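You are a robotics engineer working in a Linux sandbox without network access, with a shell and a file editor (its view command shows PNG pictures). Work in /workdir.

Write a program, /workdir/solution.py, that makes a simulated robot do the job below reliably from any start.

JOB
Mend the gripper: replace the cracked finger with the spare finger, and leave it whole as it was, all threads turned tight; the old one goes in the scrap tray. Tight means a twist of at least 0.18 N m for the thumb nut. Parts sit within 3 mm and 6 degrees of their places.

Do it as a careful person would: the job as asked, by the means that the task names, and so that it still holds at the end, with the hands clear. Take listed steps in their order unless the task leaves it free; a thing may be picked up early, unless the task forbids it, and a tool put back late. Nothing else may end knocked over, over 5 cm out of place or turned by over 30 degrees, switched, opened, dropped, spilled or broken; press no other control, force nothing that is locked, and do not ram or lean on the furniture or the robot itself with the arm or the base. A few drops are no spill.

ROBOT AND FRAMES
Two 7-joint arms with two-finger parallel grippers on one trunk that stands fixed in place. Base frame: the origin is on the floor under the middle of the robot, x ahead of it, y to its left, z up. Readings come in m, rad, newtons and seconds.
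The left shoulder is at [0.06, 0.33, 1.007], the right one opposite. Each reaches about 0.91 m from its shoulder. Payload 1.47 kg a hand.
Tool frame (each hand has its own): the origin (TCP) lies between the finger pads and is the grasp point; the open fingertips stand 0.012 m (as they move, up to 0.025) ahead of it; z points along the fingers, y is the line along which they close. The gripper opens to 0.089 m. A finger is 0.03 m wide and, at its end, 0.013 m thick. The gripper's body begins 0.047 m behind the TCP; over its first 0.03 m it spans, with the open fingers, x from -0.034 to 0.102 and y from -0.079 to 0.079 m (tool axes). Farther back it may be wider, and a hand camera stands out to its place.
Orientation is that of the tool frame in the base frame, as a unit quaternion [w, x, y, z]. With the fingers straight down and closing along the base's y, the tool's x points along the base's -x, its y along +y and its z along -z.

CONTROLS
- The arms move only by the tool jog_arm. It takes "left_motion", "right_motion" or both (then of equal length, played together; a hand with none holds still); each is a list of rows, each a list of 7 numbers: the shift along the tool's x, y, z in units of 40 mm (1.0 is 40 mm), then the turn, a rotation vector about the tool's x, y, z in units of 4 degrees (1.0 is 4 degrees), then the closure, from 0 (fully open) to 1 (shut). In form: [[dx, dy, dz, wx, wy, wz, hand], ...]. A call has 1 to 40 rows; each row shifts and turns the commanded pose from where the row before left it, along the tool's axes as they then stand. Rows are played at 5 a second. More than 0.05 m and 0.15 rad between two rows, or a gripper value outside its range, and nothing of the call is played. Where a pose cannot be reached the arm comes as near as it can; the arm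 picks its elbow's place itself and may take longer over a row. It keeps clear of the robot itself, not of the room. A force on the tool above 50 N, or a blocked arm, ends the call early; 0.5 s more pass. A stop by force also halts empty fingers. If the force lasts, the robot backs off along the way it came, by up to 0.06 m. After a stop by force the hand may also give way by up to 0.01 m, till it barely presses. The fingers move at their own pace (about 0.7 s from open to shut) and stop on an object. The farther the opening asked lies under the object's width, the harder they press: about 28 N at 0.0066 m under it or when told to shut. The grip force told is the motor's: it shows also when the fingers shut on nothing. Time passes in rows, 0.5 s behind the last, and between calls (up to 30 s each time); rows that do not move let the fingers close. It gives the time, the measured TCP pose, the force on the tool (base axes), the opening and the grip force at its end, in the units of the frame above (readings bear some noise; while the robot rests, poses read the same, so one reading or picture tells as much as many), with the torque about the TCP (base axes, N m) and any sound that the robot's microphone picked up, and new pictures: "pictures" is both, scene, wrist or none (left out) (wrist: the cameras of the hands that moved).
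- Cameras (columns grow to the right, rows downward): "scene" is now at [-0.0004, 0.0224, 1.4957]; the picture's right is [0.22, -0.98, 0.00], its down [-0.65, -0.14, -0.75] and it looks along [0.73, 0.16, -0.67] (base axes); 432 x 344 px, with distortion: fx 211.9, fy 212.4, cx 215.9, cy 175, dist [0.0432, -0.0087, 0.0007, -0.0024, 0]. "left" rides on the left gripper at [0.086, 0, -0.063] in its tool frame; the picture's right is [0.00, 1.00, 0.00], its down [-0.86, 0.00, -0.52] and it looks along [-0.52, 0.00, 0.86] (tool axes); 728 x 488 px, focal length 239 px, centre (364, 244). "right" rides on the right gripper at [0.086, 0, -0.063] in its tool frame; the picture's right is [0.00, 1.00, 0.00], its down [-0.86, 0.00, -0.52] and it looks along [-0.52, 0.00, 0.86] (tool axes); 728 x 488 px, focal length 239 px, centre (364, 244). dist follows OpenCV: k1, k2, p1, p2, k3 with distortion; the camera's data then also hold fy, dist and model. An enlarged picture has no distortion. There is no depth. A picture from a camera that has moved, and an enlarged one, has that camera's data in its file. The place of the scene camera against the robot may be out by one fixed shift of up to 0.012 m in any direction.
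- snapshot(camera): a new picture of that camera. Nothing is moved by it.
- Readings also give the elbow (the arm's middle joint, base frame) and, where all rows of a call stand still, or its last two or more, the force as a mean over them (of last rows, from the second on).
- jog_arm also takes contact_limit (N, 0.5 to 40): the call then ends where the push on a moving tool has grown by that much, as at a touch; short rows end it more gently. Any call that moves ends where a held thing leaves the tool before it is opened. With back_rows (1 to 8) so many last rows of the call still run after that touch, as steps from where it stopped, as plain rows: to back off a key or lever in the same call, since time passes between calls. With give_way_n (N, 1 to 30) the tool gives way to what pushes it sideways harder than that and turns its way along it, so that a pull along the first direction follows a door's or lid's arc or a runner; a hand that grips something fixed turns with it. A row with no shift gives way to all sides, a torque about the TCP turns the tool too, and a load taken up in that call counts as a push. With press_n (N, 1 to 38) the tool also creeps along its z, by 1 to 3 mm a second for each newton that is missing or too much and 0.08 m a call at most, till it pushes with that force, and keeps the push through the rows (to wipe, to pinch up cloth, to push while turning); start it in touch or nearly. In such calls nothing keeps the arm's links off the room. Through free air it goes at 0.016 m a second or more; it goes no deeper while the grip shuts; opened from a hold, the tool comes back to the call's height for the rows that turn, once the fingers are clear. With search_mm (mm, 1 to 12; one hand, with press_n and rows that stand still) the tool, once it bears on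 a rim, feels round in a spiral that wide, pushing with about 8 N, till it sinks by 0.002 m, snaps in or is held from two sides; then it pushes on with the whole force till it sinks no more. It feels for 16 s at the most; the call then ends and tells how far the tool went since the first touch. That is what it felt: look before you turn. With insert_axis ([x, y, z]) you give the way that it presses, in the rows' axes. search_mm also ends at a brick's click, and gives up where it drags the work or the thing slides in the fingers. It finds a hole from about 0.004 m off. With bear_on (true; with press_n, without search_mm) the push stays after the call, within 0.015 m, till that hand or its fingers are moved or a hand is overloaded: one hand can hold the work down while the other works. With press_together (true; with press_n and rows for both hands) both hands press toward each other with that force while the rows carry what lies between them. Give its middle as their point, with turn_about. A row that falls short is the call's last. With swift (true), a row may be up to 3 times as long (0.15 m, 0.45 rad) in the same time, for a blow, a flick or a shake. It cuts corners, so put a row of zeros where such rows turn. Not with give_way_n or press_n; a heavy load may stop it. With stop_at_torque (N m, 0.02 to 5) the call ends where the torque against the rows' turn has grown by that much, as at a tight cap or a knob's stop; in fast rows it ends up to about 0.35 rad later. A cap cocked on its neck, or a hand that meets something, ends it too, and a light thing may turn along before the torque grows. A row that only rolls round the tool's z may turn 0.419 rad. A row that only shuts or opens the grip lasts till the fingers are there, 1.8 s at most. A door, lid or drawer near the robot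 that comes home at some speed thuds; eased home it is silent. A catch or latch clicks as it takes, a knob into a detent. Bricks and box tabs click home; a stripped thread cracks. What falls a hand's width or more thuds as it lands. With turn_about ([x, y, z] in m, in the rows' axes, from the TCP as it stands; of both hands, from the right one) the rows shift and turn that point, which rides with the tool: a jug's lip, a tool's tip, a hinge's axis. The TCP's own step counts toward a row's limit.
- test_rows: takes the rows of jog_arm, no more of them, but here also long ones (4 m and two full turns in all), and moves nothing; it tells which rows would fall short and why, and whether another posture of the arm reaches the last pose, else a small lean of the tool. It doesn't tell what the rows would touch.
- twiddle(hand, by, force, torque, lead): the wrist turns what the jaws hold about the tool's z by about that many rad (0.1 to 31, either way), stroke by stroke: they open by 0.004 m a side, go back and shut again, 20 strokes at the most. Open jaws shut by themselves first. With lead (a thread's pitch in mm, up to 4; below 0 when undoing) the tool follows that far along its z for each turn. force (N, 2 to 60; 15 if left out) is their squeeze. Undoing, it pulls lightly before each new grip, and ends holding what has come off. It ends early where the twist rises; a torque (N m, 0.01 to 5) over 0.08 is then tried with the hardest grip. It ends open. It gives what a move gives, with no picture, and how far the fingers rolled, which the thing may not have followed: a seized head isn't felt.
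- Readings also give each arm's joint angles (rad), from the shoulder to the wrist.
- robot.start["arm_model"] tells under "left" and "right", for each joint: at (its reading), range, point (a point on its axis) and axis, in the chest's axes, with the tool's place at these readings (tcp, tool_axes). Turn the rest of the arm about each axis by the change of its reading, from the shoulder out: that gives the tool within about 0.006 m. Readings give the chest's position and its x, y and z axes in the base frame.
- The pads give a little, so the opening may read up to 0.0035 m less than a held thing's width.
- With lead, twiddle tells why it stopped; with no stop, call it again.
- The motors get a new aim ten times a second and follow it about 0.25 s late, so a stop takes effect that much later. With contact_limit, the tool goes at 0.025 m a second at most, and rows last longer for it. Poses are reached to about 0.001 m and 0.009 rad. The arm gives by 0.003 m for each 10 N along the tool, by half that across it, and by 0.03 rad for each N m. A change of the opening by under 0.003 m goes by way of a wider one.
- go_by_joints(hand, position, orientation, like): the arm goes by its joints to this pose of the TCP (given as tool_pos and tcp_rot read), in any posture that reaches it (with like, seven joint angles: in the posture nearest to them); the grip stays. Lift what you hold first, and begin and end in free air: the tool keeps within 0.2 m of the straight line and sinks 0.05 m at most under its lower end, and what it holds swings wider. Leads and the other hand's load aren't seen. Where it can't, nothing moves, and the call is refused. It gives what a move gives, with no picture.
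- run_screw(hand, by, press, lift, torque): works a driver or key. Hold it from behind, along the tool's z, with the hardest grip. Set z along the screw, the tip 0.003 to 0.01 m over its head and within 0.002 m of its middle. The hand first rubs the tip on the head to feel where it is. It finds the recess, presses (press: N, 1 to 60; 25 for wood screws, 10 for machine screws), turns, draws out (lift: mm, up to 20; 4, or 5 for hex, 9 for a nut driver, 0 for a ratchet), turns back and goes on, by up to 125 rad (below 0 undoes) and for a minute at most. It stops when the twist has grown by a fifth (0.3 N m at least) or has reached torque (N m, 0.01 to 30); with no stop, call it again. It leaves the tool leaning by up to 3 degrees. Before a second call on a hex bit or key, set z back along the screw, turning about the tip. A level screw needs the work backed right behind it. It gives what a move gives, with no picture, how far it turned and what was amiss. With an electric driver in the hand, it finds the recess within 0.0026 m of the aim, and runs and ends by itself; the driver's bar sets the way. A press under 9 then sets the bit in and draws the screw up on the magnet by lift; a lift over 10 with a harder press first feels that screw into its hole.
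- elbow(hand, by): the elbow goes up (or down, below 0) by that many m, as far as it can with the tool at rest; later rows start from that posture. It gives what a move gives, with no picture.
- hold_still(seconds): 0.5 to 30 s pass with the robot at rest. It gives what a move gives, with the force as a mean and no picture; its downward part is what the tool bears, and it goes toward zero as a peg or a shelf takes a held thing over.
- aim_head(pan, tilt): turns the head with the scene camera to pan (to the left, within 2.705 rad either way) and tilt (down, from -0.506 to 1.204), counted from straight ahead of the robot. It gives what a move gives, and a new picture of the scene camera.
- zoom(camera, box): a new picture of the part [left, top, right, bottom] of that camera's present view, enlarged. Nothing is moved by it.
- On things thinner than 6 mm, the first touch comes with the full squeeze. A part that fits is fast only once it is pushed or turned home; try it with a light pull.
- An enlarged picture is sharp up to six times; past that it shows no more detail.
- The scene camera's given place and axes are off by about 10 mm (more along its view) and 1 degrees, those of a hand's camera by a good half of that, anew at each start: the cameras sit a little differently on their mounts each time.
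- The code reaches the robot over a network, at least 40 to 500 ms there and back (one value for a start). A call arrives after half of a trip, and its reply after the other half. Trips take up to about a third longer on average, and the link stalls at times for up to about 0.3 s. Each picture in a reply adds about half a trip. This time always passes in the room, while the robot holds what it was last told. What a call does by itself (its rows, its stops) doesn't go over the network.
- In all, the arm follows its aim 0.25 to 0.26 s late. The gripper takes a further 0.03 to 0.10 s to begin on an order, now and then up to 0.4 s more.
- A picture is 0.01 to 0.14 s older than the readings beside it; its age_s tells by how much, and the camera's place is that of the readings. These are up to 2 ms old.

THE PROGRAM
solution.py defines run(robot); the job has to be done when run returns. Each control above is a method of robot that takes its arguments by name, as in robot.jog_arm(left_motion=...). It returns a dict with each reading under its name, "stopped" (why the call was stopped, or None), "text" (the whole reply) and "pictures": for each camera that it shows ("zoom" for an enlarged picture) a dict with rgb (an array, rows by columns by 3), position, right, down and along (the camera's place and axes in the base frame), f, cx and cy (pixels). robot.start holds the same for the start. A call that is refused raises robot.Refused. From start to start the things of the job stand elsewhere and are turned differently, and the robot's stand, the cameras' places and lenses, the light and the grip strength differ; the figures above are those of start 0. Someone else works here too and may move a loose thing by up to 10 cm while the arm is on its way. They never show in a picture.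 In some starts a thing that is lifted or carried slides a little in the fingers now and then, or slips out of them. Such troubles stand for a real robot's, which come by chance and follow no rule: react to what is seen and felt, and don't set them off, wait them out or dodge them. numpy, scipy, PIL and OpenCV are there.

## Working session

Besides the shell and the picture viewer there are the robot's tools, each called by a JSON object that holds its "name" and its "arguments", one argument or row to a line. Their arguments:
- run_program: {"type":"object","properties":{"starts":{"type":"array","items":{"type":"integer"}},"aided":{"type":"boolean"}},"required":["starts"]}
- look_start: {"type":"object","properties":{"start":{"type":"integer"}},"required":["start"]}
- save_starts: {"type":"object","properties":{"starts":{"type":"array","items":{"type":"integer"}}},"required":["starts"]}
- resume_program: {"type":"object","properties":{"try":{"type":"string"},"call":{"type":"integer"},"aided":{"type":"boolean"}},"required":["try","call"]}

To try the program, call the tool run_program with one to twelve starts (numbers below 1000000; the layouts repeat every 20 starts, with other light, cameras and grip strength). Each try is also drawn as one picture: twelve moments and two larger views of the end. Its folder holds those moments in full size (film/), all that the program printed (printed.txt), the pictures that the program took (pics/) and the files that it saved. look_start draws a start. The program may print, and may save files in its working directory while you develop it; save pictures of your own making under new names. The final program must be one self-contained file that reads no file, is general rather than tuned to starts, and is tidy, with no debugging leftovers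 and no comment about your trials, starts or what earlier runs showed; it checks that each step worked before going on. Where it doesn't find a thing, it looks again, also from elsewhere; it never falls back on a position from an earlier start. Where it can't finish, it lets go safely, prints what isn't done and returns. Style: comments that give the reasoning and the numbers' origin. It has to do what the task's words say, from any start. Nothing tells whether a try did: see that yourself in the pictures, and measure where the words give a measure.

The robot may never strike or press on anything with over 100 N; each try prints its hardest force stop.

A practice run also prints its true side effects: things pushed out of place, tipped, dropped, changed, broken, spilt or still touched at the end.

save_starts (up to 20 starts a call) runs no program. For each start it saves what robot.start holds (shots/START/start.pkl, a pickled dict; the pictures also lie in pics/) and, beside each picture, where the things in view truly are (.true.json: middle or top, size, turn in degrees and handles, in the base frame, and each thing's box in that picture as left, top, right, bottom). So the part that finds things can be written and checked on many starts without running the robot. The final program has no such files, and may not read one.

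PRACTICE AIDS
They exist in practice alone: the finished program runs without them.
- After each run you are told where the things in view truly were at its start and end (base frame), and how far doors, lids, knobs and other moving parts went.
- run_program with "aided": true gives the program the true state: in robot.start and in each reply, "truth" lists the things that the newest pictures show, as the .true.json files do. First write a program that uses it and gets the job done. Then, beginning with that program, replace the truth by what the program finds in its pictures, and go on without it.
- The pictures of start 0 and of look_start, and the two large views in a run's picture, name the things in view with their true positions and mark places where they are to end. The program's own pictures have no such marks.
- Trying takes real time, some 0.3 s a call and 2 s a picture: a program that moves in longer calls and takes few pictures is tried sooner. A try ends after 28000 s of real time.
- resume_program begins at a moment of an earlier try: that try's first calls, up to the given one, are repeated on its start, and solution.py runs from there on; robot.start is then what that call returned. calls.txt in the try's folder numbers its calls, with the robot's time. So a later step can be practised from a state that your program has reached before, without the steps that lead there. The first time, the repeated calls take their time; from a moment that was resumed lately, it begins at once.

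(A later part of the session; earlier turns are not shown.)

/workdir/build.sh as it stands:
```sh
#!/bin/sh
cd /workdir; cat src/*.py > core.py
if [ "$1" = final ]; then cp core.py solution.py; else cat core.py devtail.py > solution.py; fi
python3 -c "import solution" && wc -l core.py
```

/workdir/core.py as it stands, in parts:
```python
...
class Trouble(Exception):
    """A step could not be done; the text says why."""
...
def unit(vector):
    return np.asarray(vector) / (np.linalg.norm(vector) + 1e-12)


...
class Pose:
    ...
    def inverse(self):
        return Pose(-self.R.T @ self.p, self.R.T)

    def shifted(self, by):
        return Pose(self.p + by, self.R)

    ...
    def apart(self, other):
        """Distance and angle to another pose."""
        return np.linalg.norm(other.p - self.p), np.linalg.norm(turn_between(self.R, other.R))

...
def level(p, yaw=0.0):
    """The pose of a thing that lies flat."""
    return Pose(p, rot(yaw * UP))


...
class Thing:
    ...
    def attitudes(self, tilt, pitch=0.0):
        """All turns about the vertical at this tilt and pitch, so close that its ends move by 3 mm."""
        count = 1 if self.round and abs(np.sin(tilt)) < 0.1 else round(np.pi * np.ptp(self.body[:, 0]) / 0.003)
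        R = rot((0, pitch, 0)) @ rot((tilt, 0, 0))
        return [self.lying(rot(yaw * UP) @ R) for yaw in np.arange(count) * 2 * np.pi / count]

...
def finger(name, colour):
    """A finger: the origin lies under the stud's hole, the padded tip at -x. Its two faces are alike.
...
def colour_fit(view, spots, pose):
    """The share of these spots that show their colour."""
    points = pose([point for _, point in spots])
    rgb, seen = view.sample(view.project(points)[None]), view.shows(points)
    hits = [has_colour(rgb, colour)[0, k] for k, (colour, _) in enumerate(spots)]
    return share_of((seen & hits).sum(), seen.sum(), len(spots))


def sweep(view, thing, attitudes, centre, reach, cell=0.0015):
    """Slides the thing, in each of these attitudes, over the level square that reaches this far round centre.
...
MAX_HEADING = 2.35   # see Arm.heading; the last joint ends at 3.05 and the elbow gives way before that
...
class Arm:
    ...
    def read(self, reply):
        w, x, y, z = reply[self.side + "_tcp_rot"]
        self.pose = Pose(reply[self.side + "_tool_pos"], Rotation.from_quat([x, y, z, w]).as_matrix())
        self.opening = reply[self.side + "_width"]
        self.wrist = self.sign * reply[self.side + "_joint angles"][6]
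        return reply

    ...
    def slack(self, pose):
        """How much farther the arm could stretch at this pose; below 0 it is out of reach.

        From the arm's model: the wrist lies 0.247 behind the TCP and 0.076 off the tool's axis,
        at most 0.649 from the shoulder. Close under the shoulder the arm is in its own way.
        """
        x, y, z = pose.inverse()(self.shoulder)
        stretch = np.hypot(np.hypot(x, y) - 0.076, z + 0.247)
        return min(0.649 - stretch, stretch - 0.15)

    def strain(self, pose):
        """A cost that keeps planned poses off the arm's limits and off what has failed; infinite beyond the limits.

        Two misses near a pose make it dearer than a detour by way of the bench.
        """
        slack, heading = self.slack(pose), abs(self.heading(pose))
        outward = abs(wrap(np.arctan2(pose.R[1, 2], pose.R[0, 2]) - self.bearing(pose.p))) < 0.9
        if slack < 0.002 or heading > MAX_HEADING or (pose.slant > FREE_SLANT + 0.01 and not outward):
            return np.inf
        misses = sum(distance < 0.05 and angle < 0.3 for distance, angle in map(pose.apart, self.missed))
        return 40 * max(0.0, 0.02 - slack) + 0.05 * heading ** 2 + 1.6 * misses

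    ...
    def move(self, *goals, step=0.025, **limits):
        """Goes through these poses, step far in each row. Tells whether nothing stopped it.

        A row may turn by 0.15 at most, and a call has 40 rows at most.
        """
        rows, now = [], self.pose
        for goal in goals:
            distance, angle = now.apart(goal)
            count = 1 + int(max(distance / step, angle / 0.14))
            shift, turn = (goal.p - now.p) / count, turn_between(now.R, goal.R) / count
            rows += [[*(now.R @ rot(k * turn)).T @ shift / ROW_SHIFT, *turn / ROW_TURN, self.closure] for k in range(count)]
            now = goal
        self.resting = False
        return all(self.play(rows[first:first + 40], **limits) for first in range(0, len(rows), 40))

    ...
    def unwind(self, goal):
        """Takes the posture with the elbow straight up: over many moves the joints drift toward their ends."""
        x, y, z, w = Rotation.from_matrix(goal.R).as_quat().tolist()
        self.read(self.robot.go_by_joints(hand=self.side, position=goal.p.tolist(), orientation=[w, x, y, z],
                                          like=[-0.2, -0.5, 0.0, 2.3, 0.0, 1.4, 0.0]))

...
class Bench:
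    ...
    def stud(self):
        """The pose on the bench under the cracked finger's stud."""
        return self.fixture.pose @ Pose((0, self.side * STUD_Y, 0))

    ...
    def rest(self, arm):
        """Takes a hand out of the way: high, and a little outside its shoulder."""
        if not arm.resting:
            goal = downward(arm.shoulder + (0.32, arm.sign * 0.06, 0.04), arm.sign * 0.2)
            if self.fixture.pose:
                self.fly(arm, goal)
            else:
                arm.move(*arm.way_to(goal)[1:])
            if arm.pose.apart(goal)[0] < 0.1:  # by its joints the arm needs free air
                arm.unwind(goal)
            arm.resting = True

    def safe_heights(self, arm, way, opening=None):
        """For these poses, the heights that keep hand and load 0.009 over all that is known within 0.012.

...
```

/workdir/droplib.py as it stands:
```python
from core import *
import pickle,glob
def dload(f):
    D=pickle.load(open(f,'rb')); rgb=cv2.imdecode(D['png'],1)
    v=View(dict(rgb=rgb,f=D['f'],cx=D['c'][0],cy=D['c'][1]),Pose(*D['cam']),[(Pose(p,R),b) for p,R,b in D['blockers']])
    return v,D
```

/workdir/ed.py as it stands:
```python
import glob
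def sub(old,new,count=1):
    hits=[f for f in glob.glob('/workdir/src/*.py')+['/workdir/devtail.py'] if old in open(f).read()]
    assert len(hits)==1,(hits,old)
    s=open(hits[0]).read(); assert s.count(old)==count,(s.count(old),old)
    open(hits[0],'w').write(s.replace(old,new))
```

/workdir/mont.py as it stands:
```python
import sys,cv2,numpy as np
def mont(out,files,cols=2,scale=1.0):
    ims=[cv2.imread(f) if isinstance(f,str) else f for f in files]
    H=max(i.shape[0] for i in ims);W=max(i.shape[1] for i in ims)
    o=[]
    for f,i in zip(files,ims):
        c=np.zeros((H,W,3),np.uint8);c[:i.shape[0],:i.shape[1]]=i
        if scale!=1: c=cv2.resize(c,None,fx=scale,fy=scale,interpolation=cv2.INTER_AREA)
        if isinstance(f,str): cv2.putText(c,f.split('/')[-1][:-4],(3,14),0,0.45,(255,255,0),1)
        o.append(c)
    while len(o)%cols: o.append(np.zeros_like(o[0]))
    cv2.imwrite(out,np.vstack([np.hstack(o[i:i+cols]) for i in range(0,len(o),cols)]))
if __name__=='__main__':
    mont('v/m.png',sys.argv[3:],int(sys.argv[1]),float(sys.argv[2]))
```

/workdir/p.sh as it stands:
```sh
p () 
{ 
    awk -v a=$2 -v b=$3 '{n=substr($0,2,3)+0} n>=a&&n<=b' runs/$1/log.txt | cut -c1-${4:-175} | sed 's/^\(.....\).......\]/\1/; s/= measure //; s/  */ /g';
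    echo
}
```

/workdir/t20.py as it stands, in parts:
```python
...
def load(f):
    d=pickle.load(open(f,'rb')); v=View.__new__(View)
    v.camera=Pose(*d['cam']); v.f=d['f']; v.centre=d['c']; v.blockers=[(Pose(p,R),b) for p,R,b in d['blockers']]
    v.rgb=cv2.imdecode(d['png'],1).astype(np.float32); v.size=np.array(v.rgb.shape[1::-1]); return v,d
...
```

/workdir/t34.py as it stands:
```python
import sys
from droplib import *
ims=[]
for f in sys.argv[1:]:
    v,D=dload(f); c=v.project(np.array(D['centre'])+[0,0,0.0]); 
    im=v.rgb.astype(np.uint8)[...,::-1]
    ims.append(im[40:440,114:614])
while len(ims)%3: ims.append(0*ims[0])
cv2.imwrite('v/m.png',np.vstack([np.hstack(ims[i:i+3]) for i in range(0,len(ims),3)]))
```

```bash
cd /workdir && for f in runs/047_start{3000,3004,3009}/log.txt; do echo $f; grep -B5 -A1 "passed its limit" $f | sed 's/ q \[[^]]*\]//; s/  */ /g; s/stops so far.*//; s/(the readings.*//' | cut -c1-200; done; grep -h -o "[a-z]* finger.* c[01]\.[0-9]*/[01]\.[0-9]*[+-]" runs/047_*/log.txt | grep -o "c[01]\.[0-9]*/[01]\.[0-9]*[+-]" | sort | uniq -c | sort -k2 | awk '{printf "%s×%s ", $2,$1}'
```

```text
runs/047_start3000/log.txt
[144 386.5] go_ l [-277.5 325.6 308.8] y11.3 t180.0 F [0 0 0] w 60.4 
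[145 388.0] jog r ri=2 [-275.9 -454.6 307.2] y-11.1 t179.9 F [1 1 1] w 1.9 
[146 394.9] jog r ri=31 [-64.8 28.5 85.7] y90.0 t179.8 F [ 1 0 -1] w 1.9 
[147 394.9] = measure right gripper 0.92 [-0.8 36.2 0.6] y0.2 t0.1
[148 400.6] jog r ri=25 co=6 [-61.6 28.9 41. ] y90.0 t179.8 F [-1 -1 5] w 1.6 
[149 402.8] jog r ri=18 co=12 [-69.6 29. 37.4] y90.0 t179.7 F [1 0 1] w 6.4 stopped in row 9 (right hand): the force on the tool passed its limit at 50 N 
[150 403.8] jog r ri=2 [-69.6 29. 37.4] y90.0 t179.9 F [ 1 -1 1] w 6.4 
--
[255 581.7] go_ l [-277.2 326.5 306.3] y11.4 t179.7 F [1 0 0] w 60.6 
[256 583.0] jog r ri=2 [-277.2 -454.1 308. ] y-11.5 t179.9 F [0 0 0] w 2.1 
[257 590.1] jog r ri=32 [-60.9 33.6 96.6] y90.1 t179.8 F [ 0 0 -1] w 2.1 
[258 590.1] = measure right gripper 0.94 [-1.4 35.7 1.5] y0.3 t0.0
[259 597.2] jog r ri=31 co=6 [-59.9 35.9 40.6] y90.0 t179.4 F [0 0 1] w 2.1 stopped in row 31 (right hand): TOUCH 
[260 599.9] jog r ri=18 co=12 [-76. 34.4 37.2] y90.0 t179.4 F [ 1 -1 1] w 2.1 stopped in row 11 (right hand): the force on the tool passed its limit at 50 N 
[261 600.8] jog r ri=2 [-76. 34.4 37.4] y90.0 t179.4 F [0 1 0] w 4.2 
runs/047_start3004/log.txt
[347 790.2] jog r ri=18 co=12 [-119.9 -70.7 121.7] y66.3 t174.1 F [0 1 0] w 1.6 
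[348 791.2] jog r ri=2 [-119.8 -70.7 121.8] y66.3 t174.1 F [1 0 0] w 5.2 
[349 792.6] jog r ri=2 [-119.8 -70.7 121.7] y66.3 t174.1 F [0 0 1] w 60.1 
[349 792.6] > find cracked finger right
[353 792.6] = measure right cracked finger 0.08 0.08 s0.27 0.26 0.51 s0.18 s0.16 s0.29 0.35 0.18 s0.14 s0.14 None
[354 799.3] jog r ri=7 [-99.9 -4.3 159.7] y38.0 t165.5 F [ 0 0 -1] w 60.1 stopped in row 7 (right hand): the force on the tool passed its limit at 52 N 
[355 802.3] jog r ri=11 co=6 [-98.2 -2.2 183. ] y37.7 t167.0 F [1 0 0] w 60.1 
runs/047_start3009/log.txt
[366 809.3] go_ r [-277.5 -355. 306.9] y-11.6 t179.8 F [0 0 0] w 37.0 
[367 810.8] jog l le=2 [-275.8 425.6 307.2] y11.1 t179.7 F [0 1 0] w 1.1 
[368 816.9] jog l le=27 [-66.5 29.8 92.3] y-89.9 t179.7 F [ 0 -1 0] w 1.1 
[369 816.9] = measure left gripper 0.81 [ 0.7 36.2 -0.4] y0.0 t0.1
[370 824.2] jog l le=31 co=6 [-70.4 28. 39.9] y-89.8 t179.7 F [0 1 1] w 1.1 stopped in row 31 (left hand): TOUCH
[371 826.8] jog l le=18 co=12 [-82.5 28.8 36.8] y-89.7 t179.7 F [-1 0 1] w 1.1 stopped in row 10 (left hand): the force on the tool passed its limit at 50 N 
[372 827.8] jog l le=2 [-82.6 28.7 37.1] y-89.7 t179.7 F [1 0 0] w 4.8 
c0.00/0.33-×2 c0.25/0.33-×2 c0.25/0.50-×1 c0.25/0.67-×1 c0.50/0.50+×1 c0.50/0.67+×2 c0.50/0.83+×1 c0.62/0.58+×2 c0.62/0.75+×7 c0.67/0.80+×1 c0.75/0.50+×2 c0.75/0.67+×2 c0.75/0.71+×2 c0.75/0.75+×4 c0.75/0.83+×15 c0.80/0.89+×2 c0.83/0.70+×2 c0.83/0.75+×2 c0.83/0.86+×1 c0.83/0.90+×4 c0.86/0.73+×3 c0.86/0.89+×3 c0.86/0.90+×1 c0.86/0.91+×5 c0.88/0.75+×3 c0.88/0.90+×4 c0.88/0.91+×4 c0.88/0.92+×29 c1.00/0.67+×2 c1.00/0.73+×1 c1.00/0.75+×5 c1.00/0.75-×1 c1.00/0.78+×7 c1.00/0.78-×1 c1.00/0.80+×5 c1.00/0.82+×17 c1.00/0.83+×30 c1.00/0.88+×2 c1.00/0.89+×1 c1.00/0.91+×4 c1.00/0.92+×1 c1.00/1.00+×270 c1.00/1.00-×1 
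```

```bash
cd /workdir && . ./p.sh; p 047_start3004 333 360 230 | sed 's/stops so far.*//'; ls runs/047_start3004/film/
```

```text
[333 749.8] jog l le=28 [-33.1 39.7 144.7] y11.4 t179.7 F [-1 0 0] w 59.8 q [ 0.5 1.4 -0. -0.1 0. 1.8 0.7] left hand out of reach, approached as far as the arm can: row 3 (row 3: joint 4 at its end (1 is at the should
[333 749.8] = OFF [ 293.8 -386.6 -163.1] 0.006
[334 754.8] jog r ri=27 [-77.3 -49.8 199.7] y18.8 t175.5 F [1 0 0] w 60.5 q [ 0.2 0.5 0.3 1.5 -0.2 1.1 0.2] right hand out of reach, approached as far as the arm can: row 22 (row 22: the arm would meet the other arm; shor
[334 754.8] = OFF [-64.3 -78.9 29.7] 0.143
[335 759.8] jog r ri=22 [-329.7 -354.2 307. ] y-11.5 t179.8 F [0 0 1] w 60.5 q [-0.2 -0.5 -0. 2.3 -0. 1.4 0. ] 
[336 760.5] go_ r [-327.3 -352.9 307.2] y-11.4 t179.8 F [0 0 0] w 60.5 q [-0.2 -0.5 0. 2.3 -0. 1.4 0. ] 
[337 765.5] jog r ri=27 [-77.6 -49.1 200.7] y18.7 t175.4 F [1 0 1] w 60.5 q [ 0.2 0.5 0.3 1.5 -0.2 1.1 0.2] right hand out of reach, approached as far as the arm can: row 22 (row 22: the arm would meet the other arm; shor
[337 765.5] = OFF [-64.6 -78.2 30.7] 0.144
[337 765.5] = calibrate right True [ 84.3 1.6 -62.3]
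[339 765.5] right cracked finger 0.25 0.29 s0.22 s0.18 s0.17 s0.20 s0.19 s0.16 None
[339 765.5] > drag_out cracked finger
[340 770.8] jog r ri=2 [-77.7 -49.1 200.5] y18.7 t175.5 F [0 0 0] w 1.6 q [ 0.2 0.5 0.3 1.5 -0.2 1.1 0.2] 
[341 771.8] jog r ri=12 [-78.2 -49.4 199. ] y19.1 t175.6 F [ 0 0 -1] w 1.6 q [ 0.2 0.5 0.3 1.5 -0.2 1.1 0.2] right hand out of reach, approached as far as the arm can: row 2 (row 2: the arm would meet the other arm; shor
[341 771.8] = OFF [-55.4 -84.7 79. ] 1.239
[342 776.8] jog r ri=22 [-326.9 -355.4 306.5] y-11.4 t179.6 F [-1 0 -1] w 1.6 q [-0.2 -0.5 0. 2.3 0. 1.4 -0. ] 
[343 777.6] go_ r [-327.5 -354. 306.7] y-11.7 t179.8 F [0 0 0] w 1.6 q [-0.2 -0.5 0. 2.3 0. 1.4 0. ] 
[344 782.8] jog r ri=30 [-94.5 -72.8 124.8] y64.8 t175.2 F [-14 -23 8] w 1.6 q [ 0.1 0.5 0.3 1.7 -0.1 0.9 -0.7] right hand out of reach, approached as far as the arm can: row 23 (row 23: the arm would meet the other arm;
[344 782.8] = OFF [ -71.7 -108.1 4.8] 0.448
[345 782.8] right gripper 0.00 None
[346 786.1] jog r ri=40 co=6 [-89.9 -69.5 126. ] y66.3 t173.5 F [0 0 1] w 1.6 q [ 1.2 0.8 -1.1 1.7 0.9 1.1 -1.3] stopped in row 6 (right hand): TOUCH (hand on the other arm)
[347 790.2] jog r ri=18 co=12 [-119.9 -70.7 121.7] y66.3 t174.1 F [0 1 0] w 1.6 q [ 1.3 0.7 -1.1 1.8 0.8 1. -1.3] 
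[348 791.2] jog r ri=2 [-119.8 -70.7 121.8] y66.3 t174.1 F [1 0 0] w 5.2 q [ 1.3 0.7 -1.1 1.8 0.8 1. -1.3] 
[349 792.6] jog r ri=2 [-119.8 -70.7 121.7] y66.3 t174.1 F [0 0 1] w 60.1 q [ 1.3 0.7 -1.1 1.8 0.8 1. -1.3] 
[349 792.6] > find cracked finger right
[353 792.6] right cracked finger 0.08 0.08 s0.27 0.26 0.51 s0.18 s0.16 s0.29 0.35 0.18 s0.14 s0.14 None
[354 799.3] jog r ri=7 [-99.9 -4.3 159.7] y38.0 t165.5 F [ 0 0 -1] w 60.1 q [ 1.4 0.8 -1.2 1.7 1. 1. -0.7] stopped in row 7 (right hand): the force on the tool passed its limit at 52 N (the readings are from after the s
[355 802.3] jog r ri=11 co=6 [-98.2 -2.2 183. ] y37.7 t167.0 F [1 0 0] w 60.1 q [ 1.4 0.8 -1.2 1.7 0.9 1.1 -0.7] 
[355 802.3] RESULT FAIL the right arm was stopped on its way [-42.8 27.7 5.5] y-34.5 t6.5
[356 807.5] jog r ri=23 [-326.6 -355.3 309.9] y-11.5 t179.8 F [0 0 0] w 60.1 q [ 1.9 0.8 -2.4 2.3 0.5 1.5 -0.5] 
[357 811.3] go_ r [-328.6 -354. 307.3] y-11.8 t179.8 F [0 0 0] w 60.1 q [-0.2 -0.5 0. 2.3 0. 1.4 0. ] 
[357 811.3] stud [707. -36.2 739.2] 0.11881382139443832

00_0s.png
01_21s.png
02_98s.png
03_183s.png
04_246s.png
05_296s.png
06_351s.png
07_413s.png
08_491s.png
09_586s.png
10_694s.png
11_811s.png
```

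```bash
cd /workdir && . ./p.sh; p 047_start3004 318 333 260 | sed 's/stops so far.*//'; grep -h "joint 4 at its end" runs/047_start3004/log.txt | head -2 | cut -c100-700; echo; for f in runs/0[34]*/log.txt; do c=$(grep -c "out of reach" $f); [ $c -gt 0 ] && echo -n "${f:5:-8}:$c "; done; python3 -c "
import pickle
s=pickle.load(open('shots/10/start.pkl','rb'))
for j in s['arm_model']['left']['joints'] if isinstance(s['arm_model']['left'],dict) and 'joints' in s['arm_model']['left'] else [s['arm_model']['left']]: print(j)"
```

```text
[318 729.5] jog l le=4 [ 10.7 278.6 60.9] y-0.1 t180.0 F [1 0 0] w 36.0 q [ 0.1 0.8 -0. 1.3 0. 1. 0.1] 
[318 729.5] > find cracked finger left
[319 729.5] left cracked finger 0.95 c0.75/0.83+ [ 41.6 278. 4.5] y-0.4 t0.3
[320 733.4] jog l le=16 co=6 [ 13.1 277.3 31.5] y-0.1 t179.9 F [0 0 0] w 36.0 q [ 0.1 0.9 -0. 1.3 0. 1. 0.1] 
[321 734.6] jog l le=2 [ 13.2 277.3 31.6] y-0.6 t180.0 F [0 0 0] w 20.0 q [ 0.1 0.9 -0. 1.3 0. 1. 0.1] 
[322 736.2] jog l le=5 co=6 [ 12.5 277.3 40.6] y-0.6 t180.0 F [0 1 0] w 20.0 q [ 0.1 0.9 -0. 1.3 0. 1. 0.1] 
[323 740.1] jog l le=16 [-18.4 18.8 118.7] y11.2 t179.5 F [ 0 0 -1] w 20.0 q [ 0.5 1.2 -0. 0.5 0. 1.5 0.7] 
[323 740.1] DROP cracked finger [10.2 24.5 91.9] y11.2 t0.2
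[324 741.6] jog l le=2 [-18.4 18.7 118.6] y11.2 t179.5 F [0 1 0] w 32.0 q [ 0.5 1.2 -0. 0.5 0. 1.5 0.7] 
[325 742.8] jog l le=2 [-18.4 18.7 118.6] y11.2 t179.5 F [ 0 1 -1] w 0.0 q [ 0.5 1.2 -0. 0.5 0. 1.5 0.7] 
[325 742.8] > recover cracked finger left
[326 744.0] jog l le=2 [-18.5 18.7 118.6] y11.2 t179.5 F [0 0 0] w 4.0 q [ 0.5 1.2 -0. 0.5 0. 1.5 0.7] 
[327 744.8] jog l le=1 [-19.1 17.1 133.2] y11.2 t179.4 F [0 0 0] w 4.0 q [ 0.5 1.3 -0. 0.3 0. 1.5 0.7] 
[328 746.3] jog l le=2 [-18.8 18.9 134.5] y11.2 t179.2 F [-1 0 0] w 59.8 q [ 0.5 1.3 -0. 0.3 0. 1.5 0.7] 
[328 746.3] > find cracked finger left
[332 746.3] left cracked finger 0.07 0.14 s0.36 0.57 0.86 c1.00/1.00+ [-12.8 28.9 7.8] y-34.5 t6.5
[332 746.3] > bring cracked finger in the scrap tray
[332 746.3] > pick cracked finger in the scrap tray
[332 746.3] = plan_grasp cracked finger in the scrap tray None
[333 749.8] jog l le=28 [-33.1 39.7 144.7] y11.4 t179.7 F [-1 0 0] w 59.8 q [ 0.5 1.4 -0. -0.1 0. 1.8 0.7] left hand out of reach, approached as far as the arm can: row 3 (row 3: joint 4 at its end (1 is at the shoulder); short by 0.011 m and 0.0 
[333 749.8] = OFF [ 293.8 -386.6 -163.1] 0.006

0.1  0.   1.8  0.7]  left hand out of reach, approached as far as the arm can: row 3 (row 3: joint 4 at its end (1 is at the shoulder); short by 0.011 m and 0.0 rad)

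031_start115:70 032_start115:2 036_start135:1 043_start5010:1 047_start3004:6 Traceback (most recent call last):
  File "<string>", line 4, in <module>
    for j in s['arm_model']['left']['joints'] if isinstance(s['arm_model']['left'],dict) and 'joints' in s['arm_model']['left'] else [s['arm_model']['left']]: print(j)
                                                            ~^^^^^^^^^^^^^
KeyError: 'arm_model'
```

```bash
cd /workdir && for f in runs/036_start135/log.txt runs/043_start5010/log.txt runs/032_start115/log.txt; do echo $f; grep -B2 -A4 "out of reach" $f | sed 's/  */ /g' | cut -c1-260 | head -9; done; python3 - <<'EOF'
import re,glob,numpy as np
rows=[]
for f in sorted(glob.glob('/workdir/runs/0[34]*/log.txt')):
    t=open(f).read()
    if 'DROP' in t: continue
    q=[[float(x) for x in m.split()] for m in re.findall(r' q \[([^\]]*)\]',t)]
    if q: rows.append((min(a[3] for a in q),f[14:-8]))
print(sorted(rows)[:25])
EOF
```

```text
runs/036_start135/log.txt
[114 341.0] > pick thumb nut on the bench
[114 341.0] = plan_grasp thumb nut on the bench right [ 3.4 -98.1 27.5] y59.5 t180.0 open 0.042
[115 344.3] jog r ri=15 [ -1.4 -107.4 68.2] y60.0 t155.0 F [ 0 -1 0] w 39.8 q [ 0.5 1.3 -0.8 0.5 -2. -1.2 2.1] right hand out of reach, approached as far as the arm can: row 10 (row 10: the arm is stretched; short by 0.002 m and 0.07 rad)
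[115 344.3] = OFF [-4.7 -9.3 5.4] 0.437
[116 350.4] jog r ri=27 [-279.7 -452.2 306.3] y-11.7 t179.8 F [-1 -1 0] w 39.8 q [ 1.2 0.5 -1.8 1.9 -2.7 -1.4 2.6] 
[117 355.6] go_ r [-278.6 -453. 307.6] y-11.8 t180.0 F [1 0 0] w 39.8 q [-0.2 -0.5 0. 2.3 0. 1.4 0. ] 
[118 362.0] jog r ri=28 [ 3.4 -98. 62.5] y59.6 t179.8 F [0 1 0] w 39.8 q [ 0.3 0.9 0.3 1.2 -0.3 1.1 -0.5] 
runs/043_start5010/log.txt
[247 539.6] = measure left thumb nut 0.96 [-24.2 -80.1 21.7] y-27.6 t90.2
[247 539.6] = inspect left True [-16.7 0. 25.6] pitch 67.4
[248 542.3] jog l le=20 [-45.2 -97.7 42.9] y-127.2 t166.6 F [0 0 0] w 26.0 q [ 0.7 1.4 0.2 0.4 -0.4 1.4 -1.4] left hand out of reach, approached as far as the arm can: row 4 (row 4: the arm is stretched; short by 0.002 m and 0.105 rad)
[248 542.3] = OFF [ 8. 19.1 -11.6] 2.038
[249 550.9] jog l le=40 [-278.5 423. 193.5] y11.6 t179.4 F [ 0 0 -1] w 25.8 q [ 0. -0.5 -0.2 2.6 -0.1 1. 0.1] 
[250 552.5] jog l le=5 [-277.9 423. 310.6] y11.6 t179.4 F [-1 0 0] w 25.8 q [ 0.1 -0.5 -0.2 2.3 -0.1 1.4 0.1] 
[251 553.6] go_ l [-277.3 425. 309. ] y11.6 t179.9 F [0 0 0] w 25.8 q [-0.2 -0.5 -0. 2.3 -0. 1.4 0. ] 
runs/032_start115/log.txt
[ 96 328.1] jog r ri=2 [-29.6 0.6 77.2] y-0.5 t179.4 F [1 0 1] w 19.8 q [ 0.4 1. 0.3 1. -0.3 1.2 0.7] 
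[ 97 332.4] jog r ri=18 co=6 [-29.2 -0.5 110.8] y-0.5 t179.4 F [ 1 0 -1] w 19.8 q [ 0.4 0.9 0.3 1. -0.3 1.2 0.7] 
[ 98 334.1] jog r ri=5 [-24. 27. 122.] y4.4 t178.4 F [0 0 0] w 19.8 q [ 0.6 1.2 0.3 0.4 -0.3 1.6 0.6] right hand out of reach, approached as far as the arm can: row 4 (row 4: the arm is stretched; short by 0.01 m and 0.035 rad)
[ 98 334.1] = OFF [ -2.8 -21.4 -1.5] 0.076
[ 99 342.8] jog r ri=40 [-282.3 -449.6 284.7] y-11.8 t179.8 F [ 0 0 -1] w 19.8 q [-0.1 -0.5 -0.1 2.4 -0. 1.3 0.1] 
[100 343.7] jog r ri=1 [-282. -450.5 311.1] y-11.8 t179.9 F [ 0 0 -1] w 19.8 q [-0.1 -0.5 -0.1 2.3 -0. 1.4 0.1] 
[100 343.7] = OFF [-4.3 2.9 3.5] 0.005
[101 344.7] go_ r [-278.7 -453. 306.8] y-11.8 t179.8 F [0 0 0] w 19.8 q [-0.2 -0.5 0. 2.3 0. 1.4 0. ] 
[102 353.4] jog r ri=40 [-52.3 -12. 116.7] y6.1 t177.6 F [1 0 0] w 19.8 q [ 0.4 0.8 0.3 1.1 -0.2 1.2 0.6] 
[(0.4, '043_start5010'), (0.5, '036_start135'), (0.5, '036_start138'), (0.5, '037_start2044'), (0.6, '034_start111'), (0.6, '035_start123'), (0.6, '036_start131'), (0.6, '037_start2042'), (0.6, '037_start2043'), (0.6, '038_start3003'), (0.6, '038_start3004'), (0.6, '038_start3011'), (0.6, '043_start5003'), (0.6, '043_start5004'), (0.7, '034_start119'), (0.7, '035_start124'), (0.8, '034_start113'), (0.8, '034_start116'), (0.8, '035_start115'), (0.8, '036_start133'), (0.8, '037_start2053'), (0.8, '039_start2042'), (0.8, '039_start3013'), (0.8, '039_start3015'), (0.8, '043_start5000')]
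```

```bash
cd /workdir && cat > /tmp/e3.py <<'EOF'
from ed import sub
sub('''        at most 0.649 from the shoulder. Close under the shoulder the arm is in its own way.
        """
        x, y, z = pose.inverse()(self.shoulder)
        stretch = np.hypot(np.hypot(x, y) - 0.076, z + 0.247)
        return min(0.649 - stretch, stretch - 0.15)
''', '''        at most 0.649 from the shoulder; the elbow is then still bent by 0.5.
        """
        x, y, z = pose.inverse()(self.shoulder)
        return 0.649 - np.hypot(np.hypot(x, y) - 0.076, z + 0.247)

    def drawn_in(self, pose):
        """The pose, brought toward the shoulder if it is out of reach: an elbow that goes dead straight may lock."""
        return pose.shifted(max(0.0, -self.slack(pose)) * unit((self.shoulder - pose.p) * (1, 1, 0)))
''')
sub('''        Two misses near a pose make it dearer than a detour by way of the bench.
''', '''        With a slack over 0.48 the arm is in its own way. Two misses near a pose make it dearer than
        a detour by way of the bench.
''')
sub('''        if slack < 0.002 or heading > MAX_HEADING''', '''        if not 0.002 < slack < 0.48 or heading > MAX_HEADING''')
sub('''        for goal in goals:
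            distance, angle = now.apart(goal)
''', '''        for goal in map(self.drawn_in, goals):
            distance, angle = now.apart(goal)
''')
sub('''            if arm.pose.apart(goal)[0] < 0.1:  # by its joints the arm needs free air
                arm.unwind(goal)
            arm.resting = True
''', '''            arm.unwind(goal)
            if arm.pose.apart(goal)[0] > 0.05:
                raise Trouble(f"the {arm.side} arm could not be taken out of the way")
            arm.resting = True
''')
EOF
PYTHONPATH=. python3 /tmp/e3.py && ./build.sh && . ./p.sh; grep -h "RESULT\|DROP" runs/047_start116/log.txt | tail -2 | cut -c1-120; ls runs/047_start116/sweep*.pkl | tail -28 | head -6 | tr '\n' ' '
```

```text
1636 core.py
[345  729.6] DROP cracked finger [-7.3 45.8 94.7] y2.0 t0.4
[540 1159.9] RESULT FAIL the cracked finger was not found [-7.3 46.3 94.8] y2.0 t0.4
runs/047_start116/sweep299.pkl runs/047_start116/sweep315.pkl runs/047_start116/sweep325.pkl runs/047_start116/sweep331.pkl runs/047_start116/sweep337.pkl runs/047_start116/sweep353.pkl 
```

```bash
cd /workdir && f=$(ls runs/047_start116/sweep*.pkl | awk -F'sweep' '{n=$2+0; if(n>345) print}' | head -3); echo $f; python3 t34.py $f; . ./p.sh; p 047_start116 346 400 230 | grep -v "jog\|go_\|calib" | head -8
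```

```text
runs/047_start116/sweep353.pkl runs/047_start116/sweep366.pkl runs/047_start116/sweep375.pkl
[347 732.7] > recover cracked finger right
[350 736.8] > find cracked finger right
[362 736.8] right cracked finger s0.20 s0.31 0.13 0.27 s0.22 s0.19 s0.23 s0.20 s0.19 s0.27 0.13 0.34 s0.21 s0.20 None
[371 758.4] right cracked finger 0.24 s0.21 s0.17 s0.29 0.00 0.35 s0.23 s0.17 s0.22 s0.17 s0.13 s0.24 s0.22 s0.17 None
[382 773.1] right cracked finger 0.31 s0.21 s0.17 s0.30 0.12 0.22 s0.23 s0.20 s0.21 s0.20 s0.20 s0.23 s0.20 s0.20 None
[383 790.1] = OFF [-2.9 -1.3 -4. ] 0.006
[390 790.1] right cracked finger 0.06 s0.21 s0.18 s0.18 s0.17 s0.14 s0.25 0.08 0.14 s0.23 s0.19 s0.23 s0.19 s0.17 None
[395 808.2] right cracked finger s0.12 s0.11 s0.13 s0.13 s0.13 s0.13 s0.12 s0.11 s0.14 s0.09 s0.08 s0.12 s0.11 s0.08 None
```

View /workdir/v/m.png

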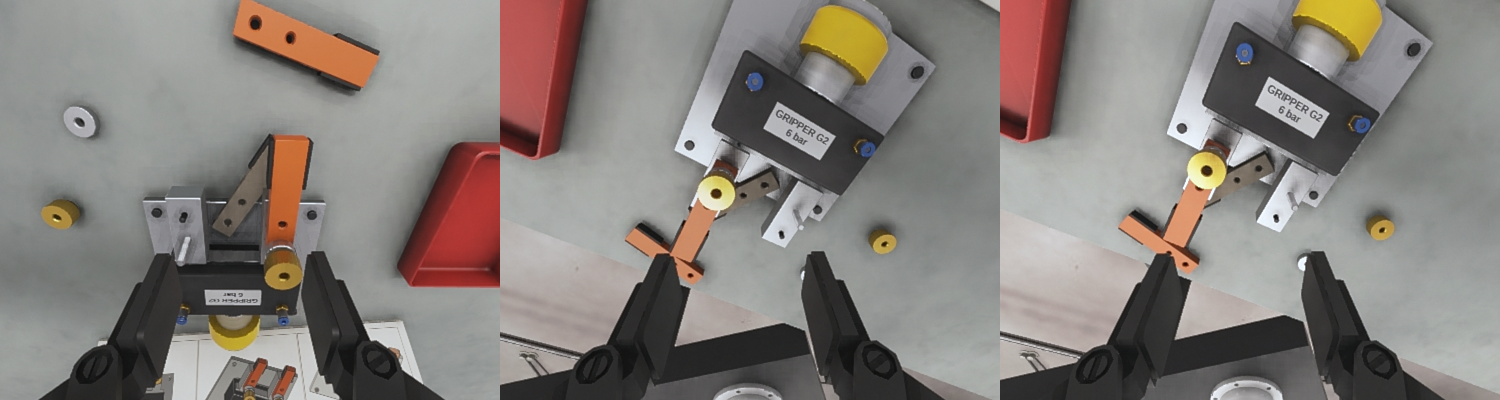

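```bash
cd /workdir && tail -1 runs/047_start116/log.txt; cat > t37.py <<'EOF'
import sys,itertools
from droplib import *
old=finger('c','beige'); stud=level(np.array([0.439,-0.490,0.7395]),np.radians(-45))
for n in (353,366,375):
  v,D=dload(f'runs/047_start116/sweep{n}.pkl')
  for z,pitch in ((0,0),(0,-0.1),(0,0.4),(0,-0.4)):
    out=[]
    for g,s in itertools.islice(sweep(v,old,old.attitudes(0,pitch),stud((-0.04,0.04,z)),0.1),3):
        out.append(f'{np.round(1e3*stud.inverse()(g.p))} {round(np.degrees(g.yaw-stud.yaw))} s{s:.2f} c{colour_fit(v,old.spots,g):.2f}')
    print(n,pitch,' | '.join(out))
EOF
python3 t37.py; ls runs/047_start116/fit35[3-9]*.jpg runs/047_start116/fit36[6-9]*.jpg | tr '\n' ' '; python3 mont.py 4 0.5 runs/047_start116/fit35[45]*.jpg runs/047_start116/fit36[78]*.jpg
```

```text
[542 1171.8] stud [ 438.9 -490.   739.3] -45.06947146920215
353 0 [ 9. 31.  0.] -29 s0.31 c1.00 | [-144.   52.    0.] -107 s0.22 c0.33 | [-34.  57.   0.] 147 s0.18 c1.00
353 -0.1 [ 5. 31.  8.] -29 s0.34 c0.89 | [-144.   49.    8.] -107 s0.20 c0.33 | [-39.  57.   8.] 151 s0.16 c1.00
353 0.4 [ 1. 33.  5.] -26 s0.26 c0.89 | [-20.  46.   5.] -26 s0.19 c0.83 | [-142.   53.    5.] -110 s0.19 c0.17
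353 -0.4 [-8. 35. 33.] -33 s0.23 c1.00 | [-54.  59.  33.] 154 s0.18 c1.00 | [-108.   69.   33.] 169 s0.16 c0.44
366 0 [-3. 28.  0.] -36 s0.14 c0.67 | [  0. -33.   0.] -82 s0.12 c0.38 | [-127.   47.    0.] -103 s0.12 c0.00
366 -0.1 [-124.   49.    8.] -100 s0.14 c0.11 | [-44.  83.   8.] 123 s0.12 c0.57 | [  3. -30.   8.] -79 s0.10 c0.44
366 0.4 [-50.  60.   5.] 158 s0.23 c0.50 | [-136.   40.    5.] 13 s0.14 c0.17 | [-116.  121.    5.] 80 s0.14 c0.14
366 -0.4 [12. 33. 33.] -26 s0.24 c0.67 | [-109.   55.   33.] 3 s0.16 c0.25 | [-129.   57.   33.] 6 s0.14 c0.33
375 0 [-2. 30.  0.] -33 s0.24 c1.00 | [-43.  55.   0.] 147 s0.15 c0.83 | [-115.  118.    0.] 70 s0.13 c0.27
375 -0.1 [-0. 31.  8.] -33 s0.23 c0.83 | [-44.  54.   8.] 154 s0.15 c1.00 | [-127.   44.    8.] -110 s0.13 c0.40
375 0.4 [-54.  56.   5.] 158 s0.25 c0.75 | [-35.  52.   5.] 158 s0.16 c0.67 | [ -5. -24.   5.] -103 s0.14 c0.33
375 -0.4 [10. 34. 33.] -26 s0.29 c1.00 | [29. 26. 33.] -15 s0.14 c0.56 | [-126.   49.   33.] 6 s0.12 c0.17
runs/047_start116/fit354.jpg runs/047_start116/fit354b.jpg runs/047_start116/fit355.jpg runs/047_start116/fit355b.jpg runs/047_start116/fit356.jpg runs/047_start116/fit356b.jpg runs/047_start116/fit357.jpg runs/047_start116/fit358.jpg runs/047_start116/fit359.jpg runs/047_start116/fit367.jpg runs/047_start116/fit367b.jpg runs/047_start116/fit368.jpg runs/047_start116/fit369.jpg 
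```

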